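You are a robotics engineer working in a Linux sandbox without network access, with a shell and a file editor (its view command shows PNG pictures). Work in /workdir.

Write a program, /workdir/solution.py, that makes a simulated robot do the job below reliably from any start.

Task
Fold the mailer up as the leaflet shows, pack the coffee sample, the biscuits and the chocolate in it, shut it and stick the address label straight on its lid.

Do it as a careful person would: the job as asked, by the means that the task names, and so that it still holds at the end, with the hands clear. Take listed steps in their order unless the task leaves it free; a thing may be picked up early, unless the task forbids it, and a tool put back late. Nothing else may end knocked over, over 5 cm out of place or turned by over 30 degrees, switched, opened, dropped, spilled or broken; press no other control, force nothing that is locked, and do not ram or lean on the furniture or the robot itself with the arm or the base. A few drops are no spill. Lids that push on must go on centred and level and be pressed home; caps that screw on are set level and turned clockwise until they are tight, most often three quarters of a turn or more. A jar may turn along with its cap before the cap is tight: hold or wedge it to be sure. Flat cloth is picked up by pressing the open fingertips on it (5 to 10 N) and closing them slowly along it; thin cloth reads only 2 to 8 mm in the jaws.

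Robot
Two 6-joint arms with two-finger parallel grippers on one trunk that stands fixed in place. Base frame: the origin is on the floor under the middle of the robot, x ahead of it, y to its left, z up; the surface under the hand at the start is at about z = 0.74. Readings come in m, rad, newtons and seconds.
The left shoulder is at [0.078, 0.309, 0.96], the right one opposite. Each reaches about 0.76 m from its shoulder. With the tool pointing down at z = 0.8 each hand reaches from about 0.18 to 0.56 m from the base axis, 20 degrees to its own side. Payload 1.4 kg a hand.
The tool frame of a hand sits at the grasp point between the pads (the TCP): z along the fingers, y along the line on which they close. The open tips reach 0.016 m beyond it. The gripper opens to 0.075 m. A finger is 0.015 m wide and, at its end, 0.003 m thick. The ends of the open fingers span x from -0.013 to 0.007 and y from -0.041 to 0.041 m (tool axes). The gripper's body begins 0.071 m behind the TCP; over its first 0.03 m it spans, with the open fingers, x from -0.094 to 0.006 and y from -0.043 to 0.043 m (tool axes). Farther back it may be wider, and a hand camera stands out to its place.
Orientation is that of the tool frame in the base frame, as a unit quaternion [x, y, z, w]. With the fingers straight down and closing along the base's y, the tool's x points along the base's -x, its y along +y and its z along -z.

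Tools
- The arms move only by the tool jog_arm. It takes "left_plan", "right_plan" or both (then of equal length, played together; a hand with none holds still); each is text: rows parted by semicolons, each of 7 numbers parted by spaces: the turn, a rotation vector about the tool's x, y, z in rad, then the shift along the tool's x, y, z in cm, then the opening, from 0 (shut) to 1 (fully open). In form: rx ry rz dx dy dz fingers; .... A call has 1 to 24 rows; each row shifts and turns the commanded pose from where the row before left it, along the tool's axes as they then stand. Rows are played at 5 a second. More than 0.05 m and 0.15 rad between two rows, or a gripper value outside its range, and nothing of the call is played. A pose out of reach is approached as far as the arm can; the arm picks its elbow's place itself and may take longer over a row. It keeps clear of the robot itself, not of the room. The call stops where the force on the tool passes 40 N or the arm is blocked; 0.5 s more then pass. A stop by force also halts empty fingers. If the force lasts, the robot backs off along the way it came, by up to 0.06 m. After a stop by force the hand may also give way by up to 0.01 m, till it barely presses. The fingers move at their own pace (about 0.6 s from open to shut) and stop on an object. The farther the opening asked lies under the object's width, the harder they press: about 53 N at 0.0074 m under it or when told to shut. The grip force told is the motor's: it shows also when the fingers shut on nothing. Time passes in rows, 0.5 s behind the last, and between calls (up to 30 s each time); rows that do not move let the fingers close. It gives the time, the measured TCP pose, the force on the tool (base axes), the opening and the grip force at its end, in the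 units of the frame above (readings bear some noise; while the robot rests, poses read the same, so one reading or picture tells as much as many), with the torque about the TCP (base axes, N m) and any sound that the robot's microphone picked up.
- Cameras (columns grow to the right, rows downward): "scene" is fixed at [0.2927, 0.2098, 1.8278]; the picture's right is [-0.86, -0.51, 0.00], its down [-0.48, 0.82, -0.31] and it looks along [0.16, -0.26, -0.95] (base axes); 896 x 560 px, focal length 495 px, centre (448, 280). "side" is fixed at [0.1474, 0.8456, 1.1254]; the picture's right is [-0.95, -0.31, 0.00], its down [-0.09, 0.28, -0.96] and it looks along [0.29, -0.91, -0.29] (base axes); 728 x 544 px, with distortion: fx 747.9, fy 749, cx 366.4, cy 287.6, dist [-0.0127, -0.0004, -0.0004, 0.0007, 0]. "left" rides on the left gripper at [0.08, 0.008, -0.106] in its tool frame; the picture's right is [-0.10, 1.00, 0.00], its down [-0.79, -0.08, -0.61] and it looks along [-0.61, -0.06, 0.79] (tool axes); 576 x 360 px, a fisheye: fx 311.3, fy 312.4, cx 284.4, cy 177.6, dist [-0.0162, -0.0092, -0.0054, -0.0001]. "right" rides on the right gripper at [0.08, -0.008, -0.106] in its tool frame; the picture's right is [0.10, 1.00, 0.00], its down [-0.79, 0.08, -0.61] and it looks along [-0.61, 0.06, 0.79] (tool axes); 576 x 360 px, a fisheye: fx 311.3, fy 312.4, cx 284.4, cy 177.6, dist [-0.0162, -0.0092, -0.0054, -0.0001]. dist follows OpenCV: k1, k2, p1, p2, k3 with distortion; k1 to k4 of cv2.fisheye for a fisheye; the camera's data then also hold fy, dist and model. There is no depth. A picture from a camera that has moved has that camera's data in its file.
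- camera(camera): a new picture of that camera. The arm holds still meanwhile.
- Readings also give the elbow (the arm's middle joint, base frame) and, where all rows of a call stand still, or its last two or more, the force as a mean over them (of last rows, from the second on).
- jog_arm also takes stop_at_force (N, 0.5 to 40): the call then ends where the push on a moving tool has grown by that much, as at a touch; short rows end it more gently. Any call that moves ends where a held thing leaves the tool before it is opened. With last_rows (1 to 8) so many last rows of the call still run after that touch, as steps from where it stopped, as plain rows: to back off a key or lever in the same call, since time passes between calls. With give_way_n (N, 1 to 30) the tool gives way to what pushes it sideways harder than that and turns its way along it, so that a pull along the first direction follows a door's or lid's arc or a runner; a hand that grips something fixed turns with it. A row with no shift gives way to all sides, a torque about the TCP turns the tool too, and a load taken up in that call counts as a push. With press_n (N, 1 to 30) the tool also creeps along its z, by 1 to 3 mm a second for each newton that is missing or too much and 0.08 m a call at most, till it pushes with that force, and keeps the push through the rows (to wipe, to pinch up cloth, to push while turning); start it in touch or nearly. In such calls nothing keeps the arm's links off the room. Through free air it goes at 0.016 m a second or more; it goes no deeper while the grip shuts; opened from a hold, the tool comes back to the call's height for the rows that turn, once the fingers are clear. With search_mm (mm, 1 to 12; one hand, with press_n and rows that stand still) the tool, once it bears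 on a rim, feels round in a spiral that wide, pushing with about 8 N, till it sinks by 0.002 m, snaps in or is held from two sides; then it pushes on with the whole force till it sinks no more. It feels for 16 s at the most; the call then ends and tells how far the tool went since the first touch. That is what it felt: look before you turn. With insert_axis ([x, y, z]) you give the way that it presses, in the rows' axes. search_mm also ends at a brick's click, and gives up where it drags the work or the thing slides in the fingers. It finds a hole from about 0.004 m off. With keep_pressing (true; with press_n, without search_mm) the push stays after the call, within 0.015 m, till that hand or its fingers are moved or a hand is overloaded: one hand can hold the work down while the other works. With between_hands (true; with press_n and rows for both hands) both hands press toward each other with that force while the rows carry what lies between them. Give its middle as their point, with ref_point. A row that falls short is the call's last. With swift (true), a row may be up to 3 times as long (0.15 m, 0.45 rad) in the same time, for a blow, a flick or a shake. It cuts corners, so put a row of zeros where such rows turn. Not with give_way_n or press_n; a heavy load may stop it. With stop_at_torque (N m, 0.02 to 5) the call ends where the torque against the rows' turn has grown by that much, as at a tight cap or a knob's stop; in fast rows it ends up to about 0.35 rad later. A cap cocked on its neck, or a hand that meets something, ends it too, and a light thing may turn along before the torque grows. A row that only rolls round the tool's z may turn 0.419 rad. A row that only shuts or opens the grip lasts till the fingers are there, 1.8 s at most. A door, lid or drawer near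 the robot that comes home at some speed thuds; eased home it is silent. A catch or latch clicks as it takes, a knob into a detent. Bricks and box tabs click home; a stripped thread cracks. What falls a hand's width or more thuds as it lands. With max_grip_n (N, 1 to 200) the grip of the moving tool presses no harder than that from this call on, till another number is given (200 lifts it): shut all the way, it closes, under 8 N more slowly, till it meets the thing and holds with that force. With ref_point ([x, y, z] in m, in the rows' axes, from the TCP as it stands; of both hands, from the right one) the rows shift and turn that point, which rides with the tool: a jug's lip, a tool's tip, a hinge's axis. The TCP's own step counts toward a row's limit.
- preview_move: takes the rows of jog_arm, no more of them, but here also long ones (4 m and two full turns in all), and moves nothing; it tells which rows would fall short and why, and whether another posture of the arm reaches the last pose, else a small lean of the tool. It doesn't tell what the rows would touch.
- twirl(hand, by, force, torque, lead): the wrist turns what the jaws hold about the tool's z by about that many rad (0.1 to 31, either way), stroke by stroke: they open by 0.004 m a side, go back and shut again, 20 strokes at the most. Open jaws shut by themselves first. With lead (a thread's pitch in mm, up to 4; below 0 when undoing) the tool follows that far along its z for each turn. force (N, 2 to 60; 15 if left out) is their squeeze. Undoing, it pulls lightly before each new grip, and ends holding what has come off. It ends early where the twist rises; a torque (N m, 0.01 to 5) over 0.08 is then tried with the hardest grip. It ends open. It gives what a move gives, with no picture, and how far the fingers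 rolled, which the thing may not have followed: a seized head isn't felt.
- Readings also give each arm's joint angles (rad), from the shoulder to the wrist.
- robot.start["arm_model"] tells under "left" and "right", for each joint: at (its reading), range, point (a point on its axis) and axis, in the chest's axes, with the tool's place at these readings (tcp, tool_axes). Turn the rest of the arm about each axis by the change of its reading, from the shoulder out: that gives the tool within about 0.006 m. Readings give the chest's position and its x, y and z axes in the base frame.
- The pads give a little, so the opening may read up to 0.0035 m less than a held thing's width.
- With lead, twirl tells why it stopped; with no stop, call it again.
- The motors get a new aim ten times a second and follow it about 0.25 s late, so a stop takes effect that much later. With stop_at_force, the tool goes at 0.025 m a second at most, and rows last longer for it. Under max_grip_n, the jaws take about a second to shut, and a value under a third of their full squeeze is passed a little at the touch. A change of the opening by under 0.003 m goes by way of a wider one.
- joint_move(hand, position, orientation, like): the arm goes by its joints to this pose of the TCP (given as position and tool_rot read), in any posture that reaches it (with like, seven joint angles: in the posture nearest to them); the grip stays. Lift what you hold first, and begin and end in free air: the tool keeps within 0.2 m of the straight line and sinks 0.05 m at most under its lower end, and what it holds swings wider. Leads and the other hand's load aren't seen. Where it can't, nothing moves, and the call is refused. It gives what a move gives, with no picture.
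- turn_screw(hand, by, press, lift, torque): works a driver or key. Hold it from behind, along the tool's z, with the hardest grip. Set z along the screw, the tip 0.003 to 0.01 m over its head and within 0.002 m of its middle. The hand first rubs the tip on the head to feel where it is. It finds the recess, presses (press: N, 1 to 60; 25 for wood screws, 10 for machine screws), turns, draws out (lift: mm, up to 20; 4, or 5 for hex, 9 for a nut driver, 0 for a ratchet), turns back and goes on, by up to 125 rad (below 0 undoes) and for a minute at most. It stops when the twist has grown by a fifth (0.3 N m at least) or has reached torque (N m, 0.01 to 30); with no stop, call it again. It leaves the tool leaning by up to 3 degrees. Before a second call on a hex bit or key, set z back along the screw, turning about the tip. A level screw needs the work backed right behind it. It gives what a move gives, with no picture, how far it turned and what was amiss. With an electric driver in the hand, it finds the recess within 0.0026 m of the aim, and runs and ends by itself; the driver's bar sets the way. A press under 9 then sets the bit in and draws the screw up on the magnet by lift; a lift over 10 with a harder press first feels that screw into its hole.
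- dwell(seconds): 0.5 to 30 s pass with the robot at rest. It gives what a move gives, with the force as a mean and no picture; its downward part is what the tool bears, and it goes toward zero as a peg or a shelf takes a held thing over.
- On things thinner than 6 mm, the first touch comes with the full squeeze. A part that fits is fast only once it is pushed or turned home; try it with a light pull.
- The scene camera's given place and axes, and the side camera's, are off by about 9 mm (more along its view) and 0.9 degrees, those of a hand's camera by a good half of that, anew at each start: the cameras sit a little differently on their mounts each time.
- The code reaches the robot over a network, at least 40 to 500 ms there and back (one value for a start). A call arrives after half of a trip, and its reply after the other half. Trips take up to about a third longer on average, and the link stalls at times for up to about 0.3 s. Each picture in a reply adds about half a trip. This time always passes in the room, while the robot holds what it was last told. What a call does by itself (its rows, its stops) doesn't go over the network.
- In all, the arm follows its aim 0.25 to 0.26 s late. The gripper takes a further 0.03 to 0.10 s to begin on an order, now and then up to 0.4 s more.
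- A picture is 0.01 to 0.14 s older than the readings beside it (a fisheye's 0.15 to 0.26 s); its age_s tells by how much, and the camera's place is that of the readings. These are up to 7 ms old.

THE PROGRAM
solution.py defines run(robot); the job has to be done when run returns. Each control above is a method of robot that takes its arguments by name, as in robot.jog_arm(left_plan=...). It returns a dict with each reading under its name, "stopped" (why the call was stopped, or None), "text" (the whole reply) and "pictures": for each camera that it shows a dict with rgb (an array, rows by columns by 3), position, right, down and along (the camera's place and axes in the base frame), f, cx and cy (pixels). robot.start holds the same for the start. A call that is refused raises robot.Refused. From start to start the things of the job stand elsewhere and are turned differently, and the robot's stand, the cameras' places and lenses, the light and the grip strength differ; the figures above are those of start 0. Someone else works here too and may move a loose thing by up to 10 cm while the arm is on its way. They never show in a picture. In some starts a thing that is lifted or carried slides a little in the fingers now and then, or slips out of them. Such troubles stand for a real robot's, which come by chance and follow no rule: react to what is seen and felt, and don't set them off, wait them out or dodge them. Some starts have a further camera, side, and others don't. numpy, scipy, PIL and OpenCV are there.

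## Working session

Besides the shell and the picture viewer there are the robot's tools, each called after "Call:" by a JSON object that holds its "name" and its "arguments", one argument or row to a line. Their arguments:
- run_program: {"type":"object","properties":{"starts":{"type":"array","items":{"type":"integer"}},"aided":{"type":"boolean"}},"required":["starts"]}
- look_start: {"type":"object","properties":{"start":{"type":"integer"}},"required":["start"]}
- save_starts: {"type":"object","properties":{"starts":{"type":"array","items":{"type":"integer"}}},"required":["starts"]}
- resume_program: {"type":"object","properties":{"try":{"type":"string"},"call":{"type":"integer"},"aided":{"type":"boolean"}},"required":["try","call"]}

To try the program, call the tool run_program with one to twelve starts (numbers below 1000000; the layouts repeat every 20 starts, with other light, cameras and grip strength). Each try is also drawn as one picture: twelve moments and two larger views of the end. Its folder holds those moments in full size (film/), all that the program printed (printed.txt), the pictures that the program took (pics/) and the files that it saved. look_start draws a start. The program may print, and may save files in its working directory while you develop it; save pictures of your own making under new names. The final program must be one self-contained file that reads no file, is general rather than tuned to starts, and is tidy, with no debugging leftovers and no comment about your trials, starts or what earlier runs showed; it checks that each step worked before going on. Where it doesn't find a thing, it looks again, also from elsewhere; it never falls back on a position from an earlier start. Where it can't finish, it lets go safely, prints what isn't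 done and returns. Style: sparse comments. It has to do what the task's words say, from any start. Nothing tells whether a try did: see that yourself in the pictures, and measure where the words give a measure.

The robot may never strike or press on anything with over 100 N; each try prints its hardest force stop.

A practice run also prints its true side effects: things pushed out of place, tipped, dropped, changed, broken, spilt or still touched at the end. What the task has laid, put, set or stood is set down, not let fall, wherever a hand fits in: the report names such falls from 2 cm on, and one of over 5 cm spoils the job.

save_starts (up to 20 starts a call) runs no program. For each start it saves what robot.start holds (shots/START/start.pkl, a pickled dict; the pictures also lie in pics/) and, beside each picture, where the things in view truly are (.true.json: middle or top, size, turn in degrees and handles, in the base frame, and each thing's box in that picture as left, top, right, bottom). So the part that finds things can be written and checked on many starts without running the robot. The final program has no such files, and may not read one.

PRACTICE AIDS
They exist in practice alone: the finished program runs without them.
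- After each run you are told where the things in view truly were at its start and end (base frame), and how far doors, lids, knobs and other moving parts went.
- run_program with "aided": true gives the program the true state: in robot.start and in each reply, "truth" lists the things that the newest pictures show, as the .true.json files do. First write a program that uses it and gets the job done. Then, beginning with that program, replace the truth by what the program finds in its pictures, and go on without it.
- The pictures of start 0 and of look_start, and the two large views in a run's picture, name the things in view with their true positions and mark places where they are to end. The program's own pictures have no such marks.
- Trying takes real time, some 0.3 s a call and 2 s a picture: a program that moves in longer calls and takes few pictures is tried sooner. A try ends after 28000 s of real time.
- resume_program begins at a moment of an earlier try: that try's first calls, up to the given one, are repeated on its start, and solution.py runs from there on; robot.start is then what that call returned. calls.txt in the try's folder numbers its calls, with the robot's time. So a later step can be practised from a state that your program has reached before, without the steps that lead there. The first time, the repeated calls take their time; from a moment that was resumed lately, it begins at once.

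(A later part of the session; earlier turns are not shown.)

```bash
cd /workdir; wc -l src/*.py; cat b.sh; cat src/core.py src/model.py
```

```text
   34 src/bot0.py
  146 src/calib.py
  175 src/core.py
  115 src/devh.py
  300 src/fold.py
  176 src/model.py
  189 src/rig.py
  189 src/space.py
   22 src/x0.py
   19 src/x1.py
    7 src/x2.py
   27 src/x3.py
   16 src/x4.py
 1415 total
#!/bin/bash
# build a development solution.py from the modules and an experiment
cd /workdir; cat $(cat src/MODULES) src/devh.py src/$1.py > solution.py; python3 -m py_compile solution.py
from dataclasses import dataclass, replace

import numpy as np
import cv2
from scipy.sparse.csgraph import dijkstra
from scipy.spatial.distance import cdist
from scipy.spatial.transform import Rotation as Rot

HANDS = ("left", "right")
UP = np.array([0.0, 0.0, 1.0])
DOWN = np.diag([-1.0, 1.0, -1.0])


def vec(*a):
    return np.array(a, float)


def unit(v):
    return np.asarray(v, float) / np.linalg.norm(v)


def dot(a, b):
    return (a * b).sum(-1)


def rot(axis, deg):
    return Rot.from_rotvec(unit(axis) * np.radians(deg)).as_matrix()


def rz(deg):
    return rot(UP, deg)


def pose(p, R=np.eye(3)):
    T = np.zeros((*np.broadcast_shapes(np.shape(p)[:-1], R.shape[:-2]), 4, 4))
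    T[..., :3, :3], T[..., :3, 3], T[..., 3, 3] = R, p, 1
    return T


def inv(T):
    return pose(-T[:3, :3].T @ T[:3, 3], T[:3, :3].T)


def apply(T, p):
    return np.asarray(p, float) @ T[:3, :3].T + T[:3, 3]


def rotvec(R):
    return Rot.from_matrix(R).as_rotvec()


def twist(x):
    return pose(x[:3], Rot.from_rotvec(x[3:6]).as_matrix())


def blend(A, B, s):
    w = rotvec(A[:3, :3].T @ B[:3, :3])
    return pose(A[:3, 3] + s * (B[:3, 3] - A[:3, 3]), A[:3, :3] @ Rot.from_rotvec(s * w).as_matrix())


def gap(A, B):
    return np.linalg.norm(A[:3, 3] - B[:3, 3]), np.linalg.norm(rotvec(A[:3, :3].T @ B[:3, :3]))


def wrap(deg, period=360.0):
    return (deg + period / 2) % period - period / 2


class Chain:
    """Kinematics of one arm; the dummy third joint is left out."""

    def __init__(self, model, chest):
        keep = [0, 1, 3, 4, 5, 6]
        self.q0 = np.array(model["at"])[keep]
        self.lo, self.hi = np.array(model["range"])[keep].T
        self.point = np.array(model["point"])[keep] + chest
        self.axis = np.array([unit(model["axis"][k]) for k in keep])
        self.T0 = pose(np.array(model["tcp"]) + chest, Rot.from_matrix(np.array(model["tool_axes"]).T).as_matrix())

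    def frames(self, q):
        Rs = Rot.from_rotvec(self.axis * (q - self.q0)[:, None]).as_matrix()
        T, points, axes = np.eye(4), [], []
        for R, p, a in zip(Rs, self.point, self.axis):
            points.append(T[:3, :3] @ p + T[:3, 3])
            axes.append(T[:3, :3] @ a)
            T = T @ pose(p - R @ p, R)
        return T @ self.T0, np.array(points), np.array(axes)

    def fk(self, q):
        q = np.asarray(q)
        T = self.T0
        for k in range(5, -1, -1):
            R = Rot.from_rotvec(np.outer(q[..., k] - self.q0[k], self.axis[k])).as_matrix()
            T = pose(self.point[k] - R @ self.point[k], R) @ T
        return T.reshape(*q.shape[:-1], 4, 4)

    def solve(self, goal):
        """For tool poses: joint angles (elbow up), their margin to the limits, and points along the arm."""
        R = goal[..., :3, :3]
        x, z = R[..., 0], R[..., 2]
        root = vec(*self.point[0, :2], self.point[1, 2])
        w = goal[..., :3, 3] - R @ vec(0.044, 0, 0.1665) - root
        yaw = np.arctan2(w[..., 1], w[..., 0])
        out = np.stack([np.cos(yaw), np.sin(yaw), 0 * yaw], -1)
        across = np.cross(UP, out)
        pitch = np.arctan2(-z[..., 2], dot(z, out))
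        link = out * np.cos(pitch)[..., None] - UP * np.sin(pitch)[..., None]
        fore_end = w - 0.074 * link
        r, h = dot(fore_end, out) - 0.02, fore_end[..., 2]
        upper, fore, span = 0.264, 0.2522, np.hypot(r, h)
        bend = np.arccos(np.clip((span ** 2 - upper ** 2 - fore ** 2) / (2 * upper * fore), -1, 1))
        q2 = np.arctan2(r, h) - np.arctan2(fore * np.sin(bend), upper + fore * np.cos(bend))
        q3 = bend + 0.24
        front = np.cross(across, link)
        roll = np.arctan2(dot(np.cross(front, x), z), dot(front, x))
        side = self.axis[0, 2]
        swing = np.pi / 2 - side * np.arcsin(np.clip(dot(z, across), -1, 1))
        q = np.stack([side * yaw, q2, q3, pitch + np.pi / 2 - q2 - q3, swing, side * roll], -1)
        margin = np.minimum(np.minimum(q - self.lo, self.hi - q).min(-1), (upper + fore - 0.008 - span) * 10)
        elbow = out * (0.02 + upper * np.sin(q2))[..., None] + UP * (upper * np.cos(q2))[..., None]
        limb = [elbow + s * (fore_end - elbow) for s in np.linspace(0, 1, 6)]
        limb += [w, w - 0.06 * front, fore_end - 0.045 * front + 0.02 * link, 0.7 * elbow, 0.4 * elbow]
        return q, margin, root + np.stack(limb, -2)

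    def ik(self, goal):
        return self.solve(goal)[:2]


class Camera:
    def __init__(self, pic):
        self.rgb = pic.get("rgb")
        R = np.array([pic["right"], pic["down"], pic["along"]], float).T
        self.T = pose(pic["position"], Rot.from_matrix(R).as_matrix())
        self.f = vec(pic["f"], pic.get("fy", pic["f"]))
        self.c = vec(pic["cx"], pic["cy"])
        self.model = pic.get("model")
        self.dist = np.array(pic.get("dist", np.zeros(5)), float)

    def pixels(self, local):
        x = local[..., :2]
        if self.model == "fisheye":
            r = np.linalg.norm(x, axis=-1) + 1e-12
            t = np.arctan2(r, local[..., 2])
            k, t2 = self.dist, np.minimum(t * t, 2.0)
            x = x * (t * (1 + t2 * (k[0] + t2 * (k[1] + t2 * (k[2] + t2 * k[3])))) / r)[..., None]
        else:
            x = x / np.maximum(local[..., 2:], 1e-6)
            r2 = np.minimum((x * x).sum(-1, keepdims=True), 2.0)
            x = x * (1 + r2 * (self.dist[0] + r2 * self.dist[1]))
        return x * self.f + self.c

    def project(self, points, T=None):
        return self.pixels(apply(inv(self.T if T is None else T), points))

    def rays(self, px):
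        x = (np.asarray(px, float) - self.c) / self.f
        r = np.linalg.norm(x, axis=-1, keepdims=True) + 1e-12
        t, k = r.copy(), self.dist
        for _ in range(8):
            t2 = t * t
            t = r / (1 + t2 * (k[0] + t2 * (k[1] + (t2 * (k[2] + t2 * k[3]) if self.model == "fisheye" else 0))))
        if self.model != "fisheye":
            t = np.arctan(t)
        return np.concatenate([x / r * np.sin(t), np.cos(t)], -1)

    def on_plane(self, px, z, T=None):
        T = self.T if T is None else T
        d = self.rays(px) @ T[:3, :3].T
        return T[:3, 3] + d * ((z - T[2, 3]) / d[..., 2])[..., None]

    def top_view(self, frame, lo, hi, step, T=None):
        """The plane z = 0 of a frame, with rows along its x and columns along its y."""
        a, b = np.meshgrid(np.arange(lo[0], hi[0], step), np.arange(lo[1], hi[1], step), indexing="ij")
        px = self.project(apply(frame, np.stack([a, b, 0 * a], -1)), T).astype(np.float32)
        return cv2.remap(self.rgb, px[..., 0], px[..., 1], cv2.INTER_LINEAR)


# The mailer's frame: origin in the middle of its floor panel, x toward the lid, y to the left.
TABLE = 0.74
HALF = 0.0015
SIDES = {"left": 1, "right": -1}


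def mirrored(half):
    return half + [(u, -v) for u, v in half[::-1]]


def build_panels():
    """name: (parent, point on the crease, direction away from the crease, outline), in mm on the flat blank."""
    P = {"floor": (None, (0, 0), (1, 0), mirrored([(-59, 93.2), (59, 93.2)]))}
    P["front"] = ("floor", (-59, 0), (-1, 0), mirrored([(-129, 90), (-59, 90)]))
    P["back"] = ("floor", (59, 0), (1, 0), mirrored([(59, 90), (130.2, 90)]))
    P["lid"] = ("back", (130.2, 0), (1, 0), mirrored([(130.2, 81.5), (243.5, 81.5)]))
    P["tuck"] = ("lid", (243.5, 0), (1, 0), mirrored([(243.5, 77), (288, 77), (297, 74.5), (303.5, 68), (306, 59)]))
    for side, s in SIDES.items():
        def add(name, parent, v, outline):
            P[f"{side} {name}"] = (parent, (0, s * v), (0, s), [(a, s * b) for a, b in outline])
        ear = [(62.5, 90), (127, 90), (127, 119), (111, 144), (62.5, 144)]
        add("front ear", "front", 90, [(-a, b) for a, b in ear])
        add("back ear", "back", 90, ear)
        add("outer", "floor", 93.2, [(-59, 93.2), (59, 93.2), (59, 164.3), (-59, 164.3)])
        add("top", f"{side} outer", 164.3, [(-55.5, 164.3), (55.5, 164.3), (55.5, 171.3), (-55.5, 171.3)])
        add("inner", f"{side} top", 171.3, [(-55.5, 171.3), (55.5, 171.3), (52, 239), (-52, 239)])
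        add("wing", "lid", 81.5, [(132, 81.5), (238, 81.5), (215, 143), (183, 143), (166, 132), (151, 118), (139, 101)])
    panels = {}
    for name, (parent, at, away, outline) in P.items():
        pts = np.array(outline, float) / 1000
        if cv2.contourArea(pts.astype(np.float32), True) < 0:
            pts = pts[::-1]
        panels[name] = (parent, vec(*at, 0) / 1000, np.cross(vec(*away, 0), UP), pts)
    return panels


PANELS = build_panels()
NAMES = list(PANELS)


def fold(angles):
    """Pose of each panel in the mailer's frame for the given crease angles in degrees."""
    out = {}
    for name, (parent, at, axis, _) in PANELS.items():
        T = out[parent] if parent else np.eye(4)
        if angles.get(name):
            R = cv2.Rodrigues(axis * np.radians(angles[name]))[0]
            T = T @ pose(at - R @ at, R)
        out[name] = T
    return np.array(list(out.values()))


def outline_samples(spacing=0.004):
    index, points, normals = [], [], []
    for k, (_, _, _, pts) in enumerate(PANELS.values()):
        for a, b in zip(pts, np.roll(pts, -1, 0)):
            n = max(1, int(np.linalg.norm(b - a) / spacing))
            for s in (np.arange(n) + 0.5) / n:
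                p = a + s * (b - a)
                notch = p[0] < -0.12 and abs(p[1]) < 0.014
                tab = abs(p[1]) > 0.235 and 0.016 < abs(p[0]) < 0.046
                if not (notch or tab):
                    index.append(k), points.append((*p, 0)), normals.append(unit((b[1] - a[1], a[0] - b[0], 0)))
    return np.array(index), np.array(points), np.array(normals)


RIM_PANEL, RIM, RIM_OUT = outline_samples()


def cast(placed, origin, rays):
    """Distance to, and index of, the first panel that each ray meets (-1 for none)."""
    depth, first = np.full(len(rays), np.inf), np.full(len(rays), -1)
    for k, (T, (_, _, _, pts)) in enumerate(zip(placed, PANELS.values())):
        o, d = apply(inv(T), origin), rays @ T[:3, :3]
        edge = np.roll(pts, -1, 0) - pts
        out = np.c_[edge[:, 1], -edge[:, 0]]
        for z in (-HALF, 0, HALF):
            t = (z - o[2]) / np.where(np.abs(d[:, 2]) < 1e-9, 1e-9, d[:, 2])
            hit = (t > 0) & (t < depth) & ((o[:2] + t[:, None] * d[:, :2]) @ out.T <= (pts * out).sum(1)).all(1)
            depth[hit], first[hit] = t[hit], k
    return depth, first


def sample(image, px):
    shape = px.shape[:-1]
    px = px.astype(np.float32).reshape(shape[0], -1, 2)
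    out = cv2.remap(image, px[..., 0], px[..., 1], cv2.INTER_LINEAR, borderMode=cv2.BORDER_CONSTANT, borderValue=np.nan)
    return out.reshape(shape)


class View(Camera):
    """A picture prepared for finding card: its brownness, and where the dark robot hides things."""

    def __init__(self, pic):
        super().__init__(pic)
        f = cv2.GaussianBlur(self.rgb.astype(np.float32), (0, 0), 0.7) + 4
        self.brown = np.log(f[..., 0] / f[..., 2])
        self.light = np.log(f.mean(2))
        dark = (f.max(2) < 0.36 * np.percentile(f.max(2), 85)).astype(np.uint8)
        dark = cv2.dilate(cv2.morphologyEx(dark, cv2.MORPH_OPEN, np.ones((4, 4), np.uint8)), np.ones((7, 7), np.uint8))
        self.dark = dark > 0
        self.clean = np.where(self.dark, np.nan, self.brown).astype(np.float32)

    def silhouette(self, T, placed, reach, use=None):
        """Outline points with card on one side and none on the other, and where the picture shows them."""
        M = placed[RIM_PANEL]
        P = np.einsum("nij,nj->ni", M[:, :3, :3], RIM) + M[:, :3, 3]
        along = np.einsum("nij,nj->ni", M[:, :3, :3], np.cross(UP, RIM_OUT))
        out = np.einsum("nij,nj->ni", M[:, :3, :3], RIM_OUT)
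        px = self.project(P, T)
        t = self.project(P + 0.001 * along, T) - px
        n = np.c_[t[:, 1], -t[:, 0]] / (np.linalg.norm(t, axis=1, keepdims=True) + 1e-9)
        n *= np.sign(((self.project(P + 0.001 * out, T) - px) * n).sum(1) + 1e-12)[:, None]
        lift = HALF * np.sign(((self.project(P + 0.001 * M[:, :3, 2], T) - px) * n).sum(1))
        local = RIM + lift[:, None] * UP
        px = self.project(P + lift[:, None] * M[:, :3, 2], T)
        h, w = self.brown.shape
        ok = (px > 3).all(1) & (px < (w - 4, h - 4)).all(1) & (apply(inv(T), P)[:, 2] > 0.01)
        if use is not None:
            ok &= np.isin(RIM_PANEL, [NAMES.index(name) for name in use])
        k = np.flatnonzero(ok)
        for d in (1.5, 4, min(reach, 12)):
            k = k[cast(placed, T[:3, 3], self.rays(px[k] + d * n[k]) @ T[:3, :3].T)[1] < 0]
        if not len(k):
            return k, local[k], n[k], px[k], np.zeros(0)
        s = np.arange(-reach - 4, reach + 4.1, 0.5)
        prof = sample(self.clean, px[k, None] + s[None, :, None] * n[k, None])
        c = np.nan_to_num(prof).cumsum(1)
        bad = np.isnan(prof).cumsum(1)
        wide = (2 * c[:, 7:-8] - c[:, :-15] - c[:, 14:-1]) / 7
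        step = np.where(bad[:, 14:-1] > bad[:, :-15], -1, wide)
        at = s[7:-8] + 0.25
        best = np.argmax(np.minimum(step, 0.3) * (1 - 0.3 * (at / (reach + 1)) ** 2), 1)
        rows = np.arange(len(k))
        near = np.clip(best[:, None] + np.arange(-3, 4), 0, len(at) - 1)
        peak = np.maximum(step[rows[:, None], near] - 0.7 * step[rows, best][:, None], 0) + 1e-9
        shift = (peak * at[near]).sum(1) / peak.sum(1)
        strength = np.where(np.isnan(prof[:, len(s) // 2]), np.nan, step[rows, best])
        return k, local[k], n[k], px[k] + shift[:, None] * n[k], strength


def fit_outline(views, state, x, sigma, reaches, use=None):
    """Fits x, where state(x) gives the cameras' poses in the mailer's frame and the crease angles.

    Returns x, its information matrix and the share of the visible outline that agrees."""
    prior, x, sigma = np.array(x, float), np.array(x, float), np.array(sigma, float)
    for reach in reaches:
        cams, angles = state(x)
        placed = fold(angles)
        found, seen = [], 0
        for view, T in zip(views, cams):
            k, local, n, target, strength = view.silhouette(T, placed, reach, use)
            good = np.nan_to_num(strength) > 0.08
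            seen += np.isfinite(strength).sum()
            found.append((RIM_PANEL[k[good]], local[good], n[good], target[good]))

        def residuals(x):
            cams, angles = state(x)
            placed, r = fold(angles), []
            for view, T, (panel, local, n, target) in zip(views, cams, found):
                P = np.einsum("nij,nj->ni", placed[panel, :3, :3], local) + placed[panel, :3, 3]
                r.append(((view.project(P, T) - target) * n).sum(1))
            return np.concatenate(r)

        r0, x0 = residuals(x), x.copy()
        J = np.array([(residuals(x + d) - r0) * 100 for d in np.diag(sigma) / 100]).T
        z = np.zeros(len(x))
        for scale in np.geomspace(reach, max(0.6, reach / 6), 6):
            w = 0.3 / (1 + ((r0 + J @ z) / scale) ** 2) ** 2 / max(1, reach / 6) ** 2
            H = (J * w[:, None]).T @ J
            z = -np.linalg.solve(H + np.eye(len(x)), J.T @ (w * r0) + (x0 - prior) / sigma)
        x = x0 + z * sigma
    agree = int((np.abs(residuals(x)) < 1.5).sum())
    return x, H / np.outer(sigma, sigma), agree, seen
```

```bash
cd /workdir; cat src/rig.py src/space.py
```

```text
class Failed(Exception):
    pass


TIP = vec(0, 0, 0.016)
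OPEN = 0.075
FRICTION = np.radians([0.3, 0.72, 0.58, 0.46, 0.4, 0.47])
STIFFNESS = vec(75, 75, 75, 12, 12, 10)
FLEX = np.radians([0, 0.06, 0.04, 0.45, 0.5, 0])
# Calibration of an arm: joint offsets, shift and tilt of its base, shift and turn of its camera, wrist flex.
CAL_SIGMA = np.r_[[0.012, 0.02, 0.02, 0.04, 0.04, 0.06], [0.01] * 3, [0.008] * 3, [0.004] * 3, [0.007] * 3, [0.003] * 2]


def tool(web, lean=0.0, toward=None):
    """Fingers down with their webs at one heading, then leant to point toward another (degrees)."""
    toward = web if toward is None else toward
    return rot(rz(toward)[:, 1], -lean) @ rz(web) @ DOWN


def at_tip(p, R, tip=TIP):
    return pose(np.asarray(p, float) - R @ tip, R)


@dataclass
class Step:
    """A true pose of the tool, the force to exert there, the opening, and the speed of the way to it."""
    pose: np.ndarray
    push: tuple = (0, 0, 0)
    width: float = None
    speed: float = None


class Arm:
    def __init__(self, name, start):
        self.name, self.side = name, SIDES[name]
        self.chain = Chain(start["arm_model"][name], np.array(start["chest position"]))
        self.cal, self.holding = np.zeros(len(CAL_SIGMA)), None
        self.take(start)
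        self.grip = min(1.0, self.width / OPEN)
        self.rebase()

    def take(self, reply):
        self.read = pose(reply[self.name + "_position"], Rot.from_quat(reply[self.name + "_tool_rot"]).as_matrix())
        self.q = self.chain.ik(self.read)[0]
        self.width = reply[self.name + "_grip_width"]
        self.force = np.array(reply[self.name + "_force"])

    def rebase(self):
        self.sent, self.aim, self.lead, self.push = self.read.copy(), self.read.copy(), np.zeros(6), np.zeros(3)

    def error(self, q, cal=None):
        """The motion that takes the tool from where it is read to where it is."""
        cal = self.cal if cal is None else cal
        T, pts, axes = self.chain.frames(q)
        masses = np.array([(pts[1] + pts[2]) / 2, (pts[2] + pts[3]) / 2, pts[3], apply(T, (-0.04, 0, -0.11))])
        lever = masses[None] - pts[:, None]
        torque = 9.81 * (lever[..., 0] * axes[:, None, 1] - lever[..., 1] * axes[:, None, 0])
        load = (torque * vec(1.4, 1.0, 0.5, 1.0) * (np.arange(6)[:, None] <= vec(1, 2, 3, 5))).sum(1)
        flex = FLEX + np.r_[0, 0, 0, cal[18:20], 0]
        base = pose(pts[0]) @ twist(cal[6:12]) @ pose(-pts[0])
        return base @ self.chain.fk(q + cal[:6] + flex * load) @ inv(T)

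    def true(self, read):
        return self.error(self.chain.ik(read)[0]) @ read

    def as_read(self, goal):
        read = goal
        for _ in range(4):
            read = inv(self.error(self.chain.ik(read)[0])) @ goal
        return read

    @property
    def pose(self):
        return self.true(self.read)

    @property
    def goal(self):
        return self.true(self.aim)

    @property
    def tip(self):
        return apply(self.pose, TIP)

    def room(self, goal):
        return self.chain.ik(self.as_read(goal))[1]

    def row(self, aim, lead, grip):
        """The command for a pose as read, with the joints led on by their friction and by the push."""
        q = self.chain.ik(aim)[0]
        T, points, axes = self.chain.frames(q)
        load = np.cross(axes, apply(T, TIP) - points) @ self.push / STIFFNESS
        self.aim, self.lead, self.grip = aim, lead, grip
        return self.chain.fk(q + lead + load) @ inv(T) @ aim, grip


class Rig:
    def __init__(self, robot):
        self.robot = robot
        self.arms = {name: Arm(name, robot.start) for name in HANDS}
        self.left, self.right = self.arms["left"], self.arms["right"]
        self.scene_cal = np.zeros(6)
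        self.heard = ""

    def other(self, arm):
        return self.left if arm is self.right else self.right

    def play(self, commands, **options):
        rows = {a: [] for a in commands}
        for together in zip(*commands.values()):
            gaps = np.array([gap(a.sent, T) for a, (T, _) in zip(commands, together)])
            for parts in range(int((gaps / (0.048, 0.145)).max()) + 1, 0, -1):
                for a, (T, grip) in zip(commands, together):
                    last, a.sent = a.sent, blend(a.sent, T, 1 / parts)
                    step = inv(last) @ a.sent
                    rows[a].append(" ".join("%.5f" % x for x in [*rotvec(step[:3, :3]), *step[:3, 3] * 100, grip]))
        for k in range(0, len(next(iter(rows.values()))), 24):
            reply = self.robot.jog_arm(**{a.name + "_plan": ";".join(r[k:k + 24]) for a, r in rows.items()}, **options)
            self.heard += reply["text"]
            for arm in self.arms.values():
                arm.take(reply)
            if reply["stopped"]:
                for arm in self.arms.values():
                    arm.rebase()
                return reply["stopped"]

    def move(self, paths, speed=0.16, spin=24.0, settle=False, **options):
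        """Takes the arms together through their lists of steps or true poses."""
        paths = {a: [s if isinstance(s, Step) else Step(s) for s in (p if isinstance(p, list) else [p])] for a, p in paths.items()}
        marks = {a: [(a.aim, a.push, a.grip)] for a in paths}
        for k in range(max(map(len, paths.values()))):
            legs, n = {}, 1
            for a, path in paths.items():
                step, (aim, push, grip) = path[min(k, len(path) - 1)], marks[a][-1]
                goal = a.as_read(step.pose)
                legs[a] = aim, goal, push, np.array(step.push, float), grip if step.width is None else step.width / OPEN
                shift, turn = gap(aim, goal)
                n = max(n, 5 * shift / (step.speed or speed), 5 * np.degrees(turn) / spin, np.abs(step.push - push).max() / 4)
            n = int(np.ceil(n - 0.1))
            for a, (aim, goal, push, force, grip) in legs.items():
                marks[a] += [(blend(aim, goal, s), push + s * (force - push), grip) for s in np.arange(1, n + 1) / n]
        joints = {a: a.chain.ik(np.array([m[0] for m in marks[a]])) for a in paths}
        for a, (_, room) in joints.items():
            if room[1:].min() < min(0.01, room[0] - 0.005):
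                raise Failed(f"the {a.name} arm cannot reach {np.round(marks[a][-1][0][:3, 3], 3)}")
        rows = {a: [] for a in paths}
        for a, (q, _) in joints.items():
            for (aim, a.push, grip), change in zip(marks[a][1:], np.diff(q, axis=0)):
                rows[a].append(a.row(aim, np.clip(a.lead + 6 * change, -FRICTION, FRICTION), grip))
        stopped = self.play(rows, **options)
        if settle and not stopped:
            self.settle(*paths)
        return stopped

    def settle(self, *arms, within=0.0008):
        """Takes up what friction has left between the aim and the reading."""
        for _ in range(4):
            rows = {}
            for a in arms:
                shift, turn = gap(a.aim, a.read)
                if shift > within or turn > 0.008:
                    miss = a.chain.ik(a.aim)[0] - a.q
                    pulling = miss * (a.lead + miss) > 0.5 * FRICTION * np.abs(miss)
                    lead = np.where(pulling, a.lead + miss, 0.8 * FRICTION * np.sign(miss))
                    lead = np.clip(np.where(np.abs(miss) > 0.0012, lead, a.lead), -3 * FRICTION, 3 * FRICTION)
                    rows[a] = [a.row(a.aim, lead, a.grip)]
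            if not rows:
                return
            self.play(rows)

    def set_width(self, arm, width, **options):
        return self.play({arm: [arm.row(arm.aim, arm.lead, width / OPEN)]}, **options)

    def look(self, arm=None):
        """A picture from a hand or the scene camera, placed where the camera truly is."""
        name = arm.name if arm else "scene"
        view = View(self.robot.camera(camera=name)["pictures"][name])
        view.told, view.arm = view.T, arm
        if arm:
            view.q, view.tool, view.width = arm.q, arm.read, arm.width
        view.T = self.placed(view)
        return view

    def placed(self, view, cal=None):
        if view.arm is None:
            return view.told @ twist(self.scene_cal if cal is None else cal)
        cal = view.arm.cal if cal is None else cal
        return view.arm.error(view.q, cal) @ view.told @ twist(cal[12:18])


LIMB_RADII = vec(50, 42, 40, 38, 36, 43, 41, 42, 33, 42, 42) / 1000
REACH = vec(0.45, 0.45, 0.35, 0.27, 0.2, 0.1)
FINGER = np.array([(5, 14, 1.8), (-3, 14, 1.8), (4.5, 6, 2.7), (-9, 6, 2.5), (3.5, -3, 3.6), (-16, -2, 3), (-6, -4, 3.4),
                   (2.5, -12, 4.6), (-23, -10, 3.6), (-10, -15, 4.6), (1.5, -22, 5.8), (-31, -18, 4.2), (-15, -27, 6),
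                   (0, -34, 7.2), (-39, -27, 5), (-25, -40, 7.5), (-1.5, -47, 8.7), (-48, -35, 5.5), (-58, -43, 6),
                   (-3, -61, 10), (-23, -60, 10), (-44, -57, 10), (-70, -52, 7), (-85, -60, 9)]) / 1000
BODY = np.array([(x, y, -84, 13) for x in (-14, -44, -74) for y in (-31, 0, 31)]
                + [(-44, 0, -110, 30), (-44, 0, -138, 30), (-80, 0, -105, 14), (0, 0, -123, 7), (16, 0, -123, 7),
                   (32, 0, -123, 7), (48, 0, -123, 7), (64, 0, -123, 7), (87, 0, -116, 19)]) / 1000


def hand_balls(width, side):
    """The hand as balls (x, y, z, radius) in its tool frame; those nearest the fingertips come first."""
    fingers = [(x, s * (width / 2 + r), z, r) for x, z, r in FINGER for s in (1, -1)]
    body = BODY.copy()
    body[-1, 1] = side * 0.008
    return np.r_[fingers, body]


def arm_balls(arm, tools, width):
    """Joint angles, their margin, and the balls of hand and arm, for tool poses as they are read."""
    q, margin, limb = arm.chain.solve(tools)
    hand = hand_balls(width, arm.side)
    centres = np.einsum("...ij,kj->...ki", tools[..., :3, :3], hand[:, :3]) + tools[..., None, :3, 3]
    return q, margin, np.concatenate([centres, limb], -2), np.r_[hand[:, 3], LIMB_RADII]


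def rectangle(a, b):
    return np.array([(-a, -b), (a, -b), (a, b), (-a, b)]) / 2


def block(name, frame, outline, half, margin):
    """A convex prism about the plane z = 0 of a frame: its side planes, its middle plane, half its height."""
    edge = np.roll(outline, -1, 0) - outline
    out = np.c_[edge[:, 1], -edge[:, 0]] / np.linalg.norm(edge, axis=1, keepdims=True)
    sides = np.c_[out, 0 * out[:, 0], -dot(out, outline)]
    planes = np.r_[np.resize(sides, (8, 4)), [(0, 0, 1, 0)]] @ inv(frame)
    return name, planes, half, margin


def card_blocks(frame, angles, margin=0.005):
    return [block(name, frame @ T, PANELS[name][3], HALF, margin) for name, T in zip(NAMES, fold(angles))]


TABLE_BLOCK = block("table", pose((0.5, 0, TABLE - 0.1)), rectangle(2, 3), 0.1, 0.008)
BEAM_BLOCK = block("beam", pose((0, 0, 0.66)), rectangle(0.32, 3), 0.2, 0.012)


def block_gaps(blocks, points):
    planes, half = np.array([b[1] for b in blocks], np.float32), np.array([b[2] for b in blocks], np.float32)
    flat = points.reshape(-1, 3).astype(np.float32)
    d = (planes[..., :3].reshape(-1, 3) @ flat.T).reshape(len(blocks), 9, -1) + planes[..., 3:]
    side, up = d[:, :8].max(1), np.abs(d[:, 8]) - half[:, None]
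    gaps = np.hypot(np.maximum(side, 0), np.maximum(up, 0)) + np.minimum(np.maximum(side, up), 0)
    return gaps.reshape(len(blocks), *points.shape[:-1])


class Clearance:
    """Tells by how much poses of one arm lack room, with the other arm at the given steps."""

    def __init__(self, arm, other, steps):
        self.arm = arm
        read, true, radii = [np.full((1, 3), 9.0)], [np.full((1, 3), 9.0)], [[0]]
        for step in steps:
            T = other.as_read(step.pose)
            _, _, centres, r = arm_balls(other, T, other.width if step.width is None else step.width)
            read.append(centres), true.append(apply(step.pose @ inv(T), centres)), radii.append(r)
        self.others, self.other_radii = (np.concatenate(read), np.concatenate(true)), np.concatenate(radii)

    def lack(self, reads, error, width, blocks, tip=None, push=(0, 0, 0)):
        """Shortfall in m for each kind of obstacle; things may come close near the touching point, tip."""
        q, room, centres, radii = arm_balls(self.arm, reads, width)
        true = np.einsum("...ij,...kj->...ki", error[..., :3, :3], centres) + error[..., None, :3, 3]
        need = np.array([b[3] for b in blocks])[:, None] + 0 * radii
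        if tip is not None:
            hand = hand_balls(width, self.arm.side)
            need[:, :len(hand)] = np.minimum(need[:, :len(hand)], 0.1 * np.linalg.norm(hand[:, :3] - tip, axis=1) - 0.004)
        rows = [*(need[:, None] + radii - block_gaps(blocks, true)).max(-1)]
        rows.append((BEAM_BLOCK[3] + radii - np.minimum(*block_gaps([BEAM_BLOCK], np.array([centres, true]))[0])).max(-1))
        near = 0 * rows[0] - 1
        for mine, theirs in zip((centres + vec(0.005, 0.005, 0) * push, true), self.others):
            d = cdist(mine.reshape(-1, 3), theirs) - self.other_radii
            near = np.maximum(near, (0.01 + radii - d.min(1).reshape(len(reads), -1)).max(-1))
        return np.array(rows + [near, (0.07 - room) / 5]), q


@dataclass
class Touch:
    """Where a point of the hand is to be, with the hand's preferred turn and how far that may give (degrees)."""
    at: np.ndarray
    turn: np.ndarray
    blocks: list
    tip: np.ndarray
    width: float
    give: tuple
    push: tuple = (0, 0, 0)
    speed: float = None
    angles: dict = None


def fit_path(clearance, touches, supple=15.0):
    """Steps through the touches with the turns of the hand that have room and change least; and what room lacks."""
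    arm = clearance.arm
    spans = np.max([t.give for t in touches], 0)
    grid = np.stack(np.meshgrid(*[np.linspace(-1, 1, 9 if s > 20 else 5) if s else [0] for s in spans]), -1).reshape(-1, 3)
    total, trail, last = 0, [], None
    for t in touches:
        tilt = grid * t.give
        R = Rot.from_euler("z", tilt[:, 2:], True).as_matrix() @ t.turn @ Rot.from_euler("xy", tilt[:, :2], True).as_matrix()
        poses = pose(t.at - R @ t.tip, R)
        error = arm.error(arm.chain.ik(at_tip(t.at, t.turn, t.tip))[0])
        lack, q = clearance.lack(inv(error) @ poses, error, t.width, t.blocks, t.tip, t.push)
        cost = (grid ** 2).sum(1) + (np.maximum(lack, 0) / 0.001).sum(0) + ((np.maximum(lack, 0) / 0.002) ** 2).sum(0)
        cost += ((np.clip(lack + 0.012, 0, 0.012) / 0.012) ** 2).sum(0)
        back = None
        if last is not None:
            change = total[:, None] + cdist(last[0], tilt, "sqeuclidean") / supple ** 2 + 100 * (cdist(last[1], q, "chebyshev") > 1.6)
            back, total = change.argmin(0), change.min(0)
        total, last = total + cost, (tilt, q)
        trail.append((t, poses, lack, back, tilt))
    k, steps, worst = total.argmin(), [], (0, "")
    for t, poses, lack, back, tilt in trail[::-1]:
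        steps.insert(0, Step(poses[k], t.push, t.width, t.speed))
        names = [b[0] for b in t.blocks] + ["beam", "other arm", "reach"]
        worst = max(worst, (lack[:, k].max(), names[lack[:, k].argmax()]))
        trace(t, tilt[k], lack[:, k], names)
        k = None if back is None else back[k]
    return steps, worst


def find_way(clearance, goal, width, blocks):
    """True poses along a free way of the arm to a goal, or None."""
    arm, rng = clearance.arm, np.random.default_rng(0)
    ends = np.array([arm.aim, arm.as_read(goal)])
    qs = arm.chain.ik(ends)[0]
    errors = np.array([arm.error(q) for q in qs])

    def lacking(q):
        reads = arm.chain.fk(q)
        far = cdist(q, qs)
        share = far[:, 0] / (far.sum(1) + 1e-9)
        error = errors[0] + share[:, None, None] * (errors[1] - errors[0])
        return np.max([clearance.lack(reads, error, w, blocks)[0] for w in {width, arm.grip * OPEN}], 0), far

    allowed = np.maximum(lacking(qs)[0], 0) + 0.001

    def free(q):
        lack, far = lacking(q)
        return (lack <= (allowed[:, None] * np.clip(2 - far / 0.15, 0, 1)).max(-1)).all(0)

    def line(a, b):
        return np.linspace(a, b, 2 + int(np.abs((b - a) * REACH).sum() / 0.012))

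    if free(line(*qs)).all():
        route = qs
    else:
        route = None
        for count in (120, 500):
            seeds = [blend(*ends, s) for s in rng.choice([0, 0, 0.25, 0.5, 0.75, 1, 1], count)]
            size = rng.random((count, 1)) ** 1.5
            shift = size * (rng.normal(size=(count, 3)) * 0.06 + vec(0, arm.side * 0.04, 0.12))
            turn = Rot.from_rotvec(size * rng.normal(size=(count, 3)) * 0.3).as_matrix()
            nodes = np.array([pose(T[:3, 3] + d, R @ T[:3, :3]) for T, d, R in zip(seeds, shift, turn)])
            nodes = np.clip(arm.chain.ik(nodes)[0], arm.chain.lo + 0.1, arm.chain.hi - 0.1)
            nodes = np.r_[qs, nodes[free(nodes)]]
            length, checked = cdist(nodes * REACH, nodes * REACH) + 0.02, set()
            for _ in range(4 * count):
                total, before = dijkstra(length, indices=1, return_predecessors=True)
                if total[0] > 50:
                    break
                chain = [0]
                while chain[-1] != 1:
                    chain.append(before[chain[-1]])
                for i, j in zip(chain, chain[1:]):
                    if (i, j) not in checked and not free(line(nodes[i], nodes[j])).all():
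                        length[i, j] = length[j, i] = 100
                        break
                    checked.add((i, j))
                else:
                    route = nodes[chain]
                    break
            if route is not None:
                break
        else:
            return None
    legs = [np.linspace(a, b, 2 + int(max(np.abs(b - a).max() / 0.14, np.linalg.norm((b - a) * REACH) / 0.04)))[1:] for a, b in zip(route, route[1:])]
    return [arm.true(T) for T in arm.chain.fk(np.concatenate(legs))[:-1]] + [goal]
```

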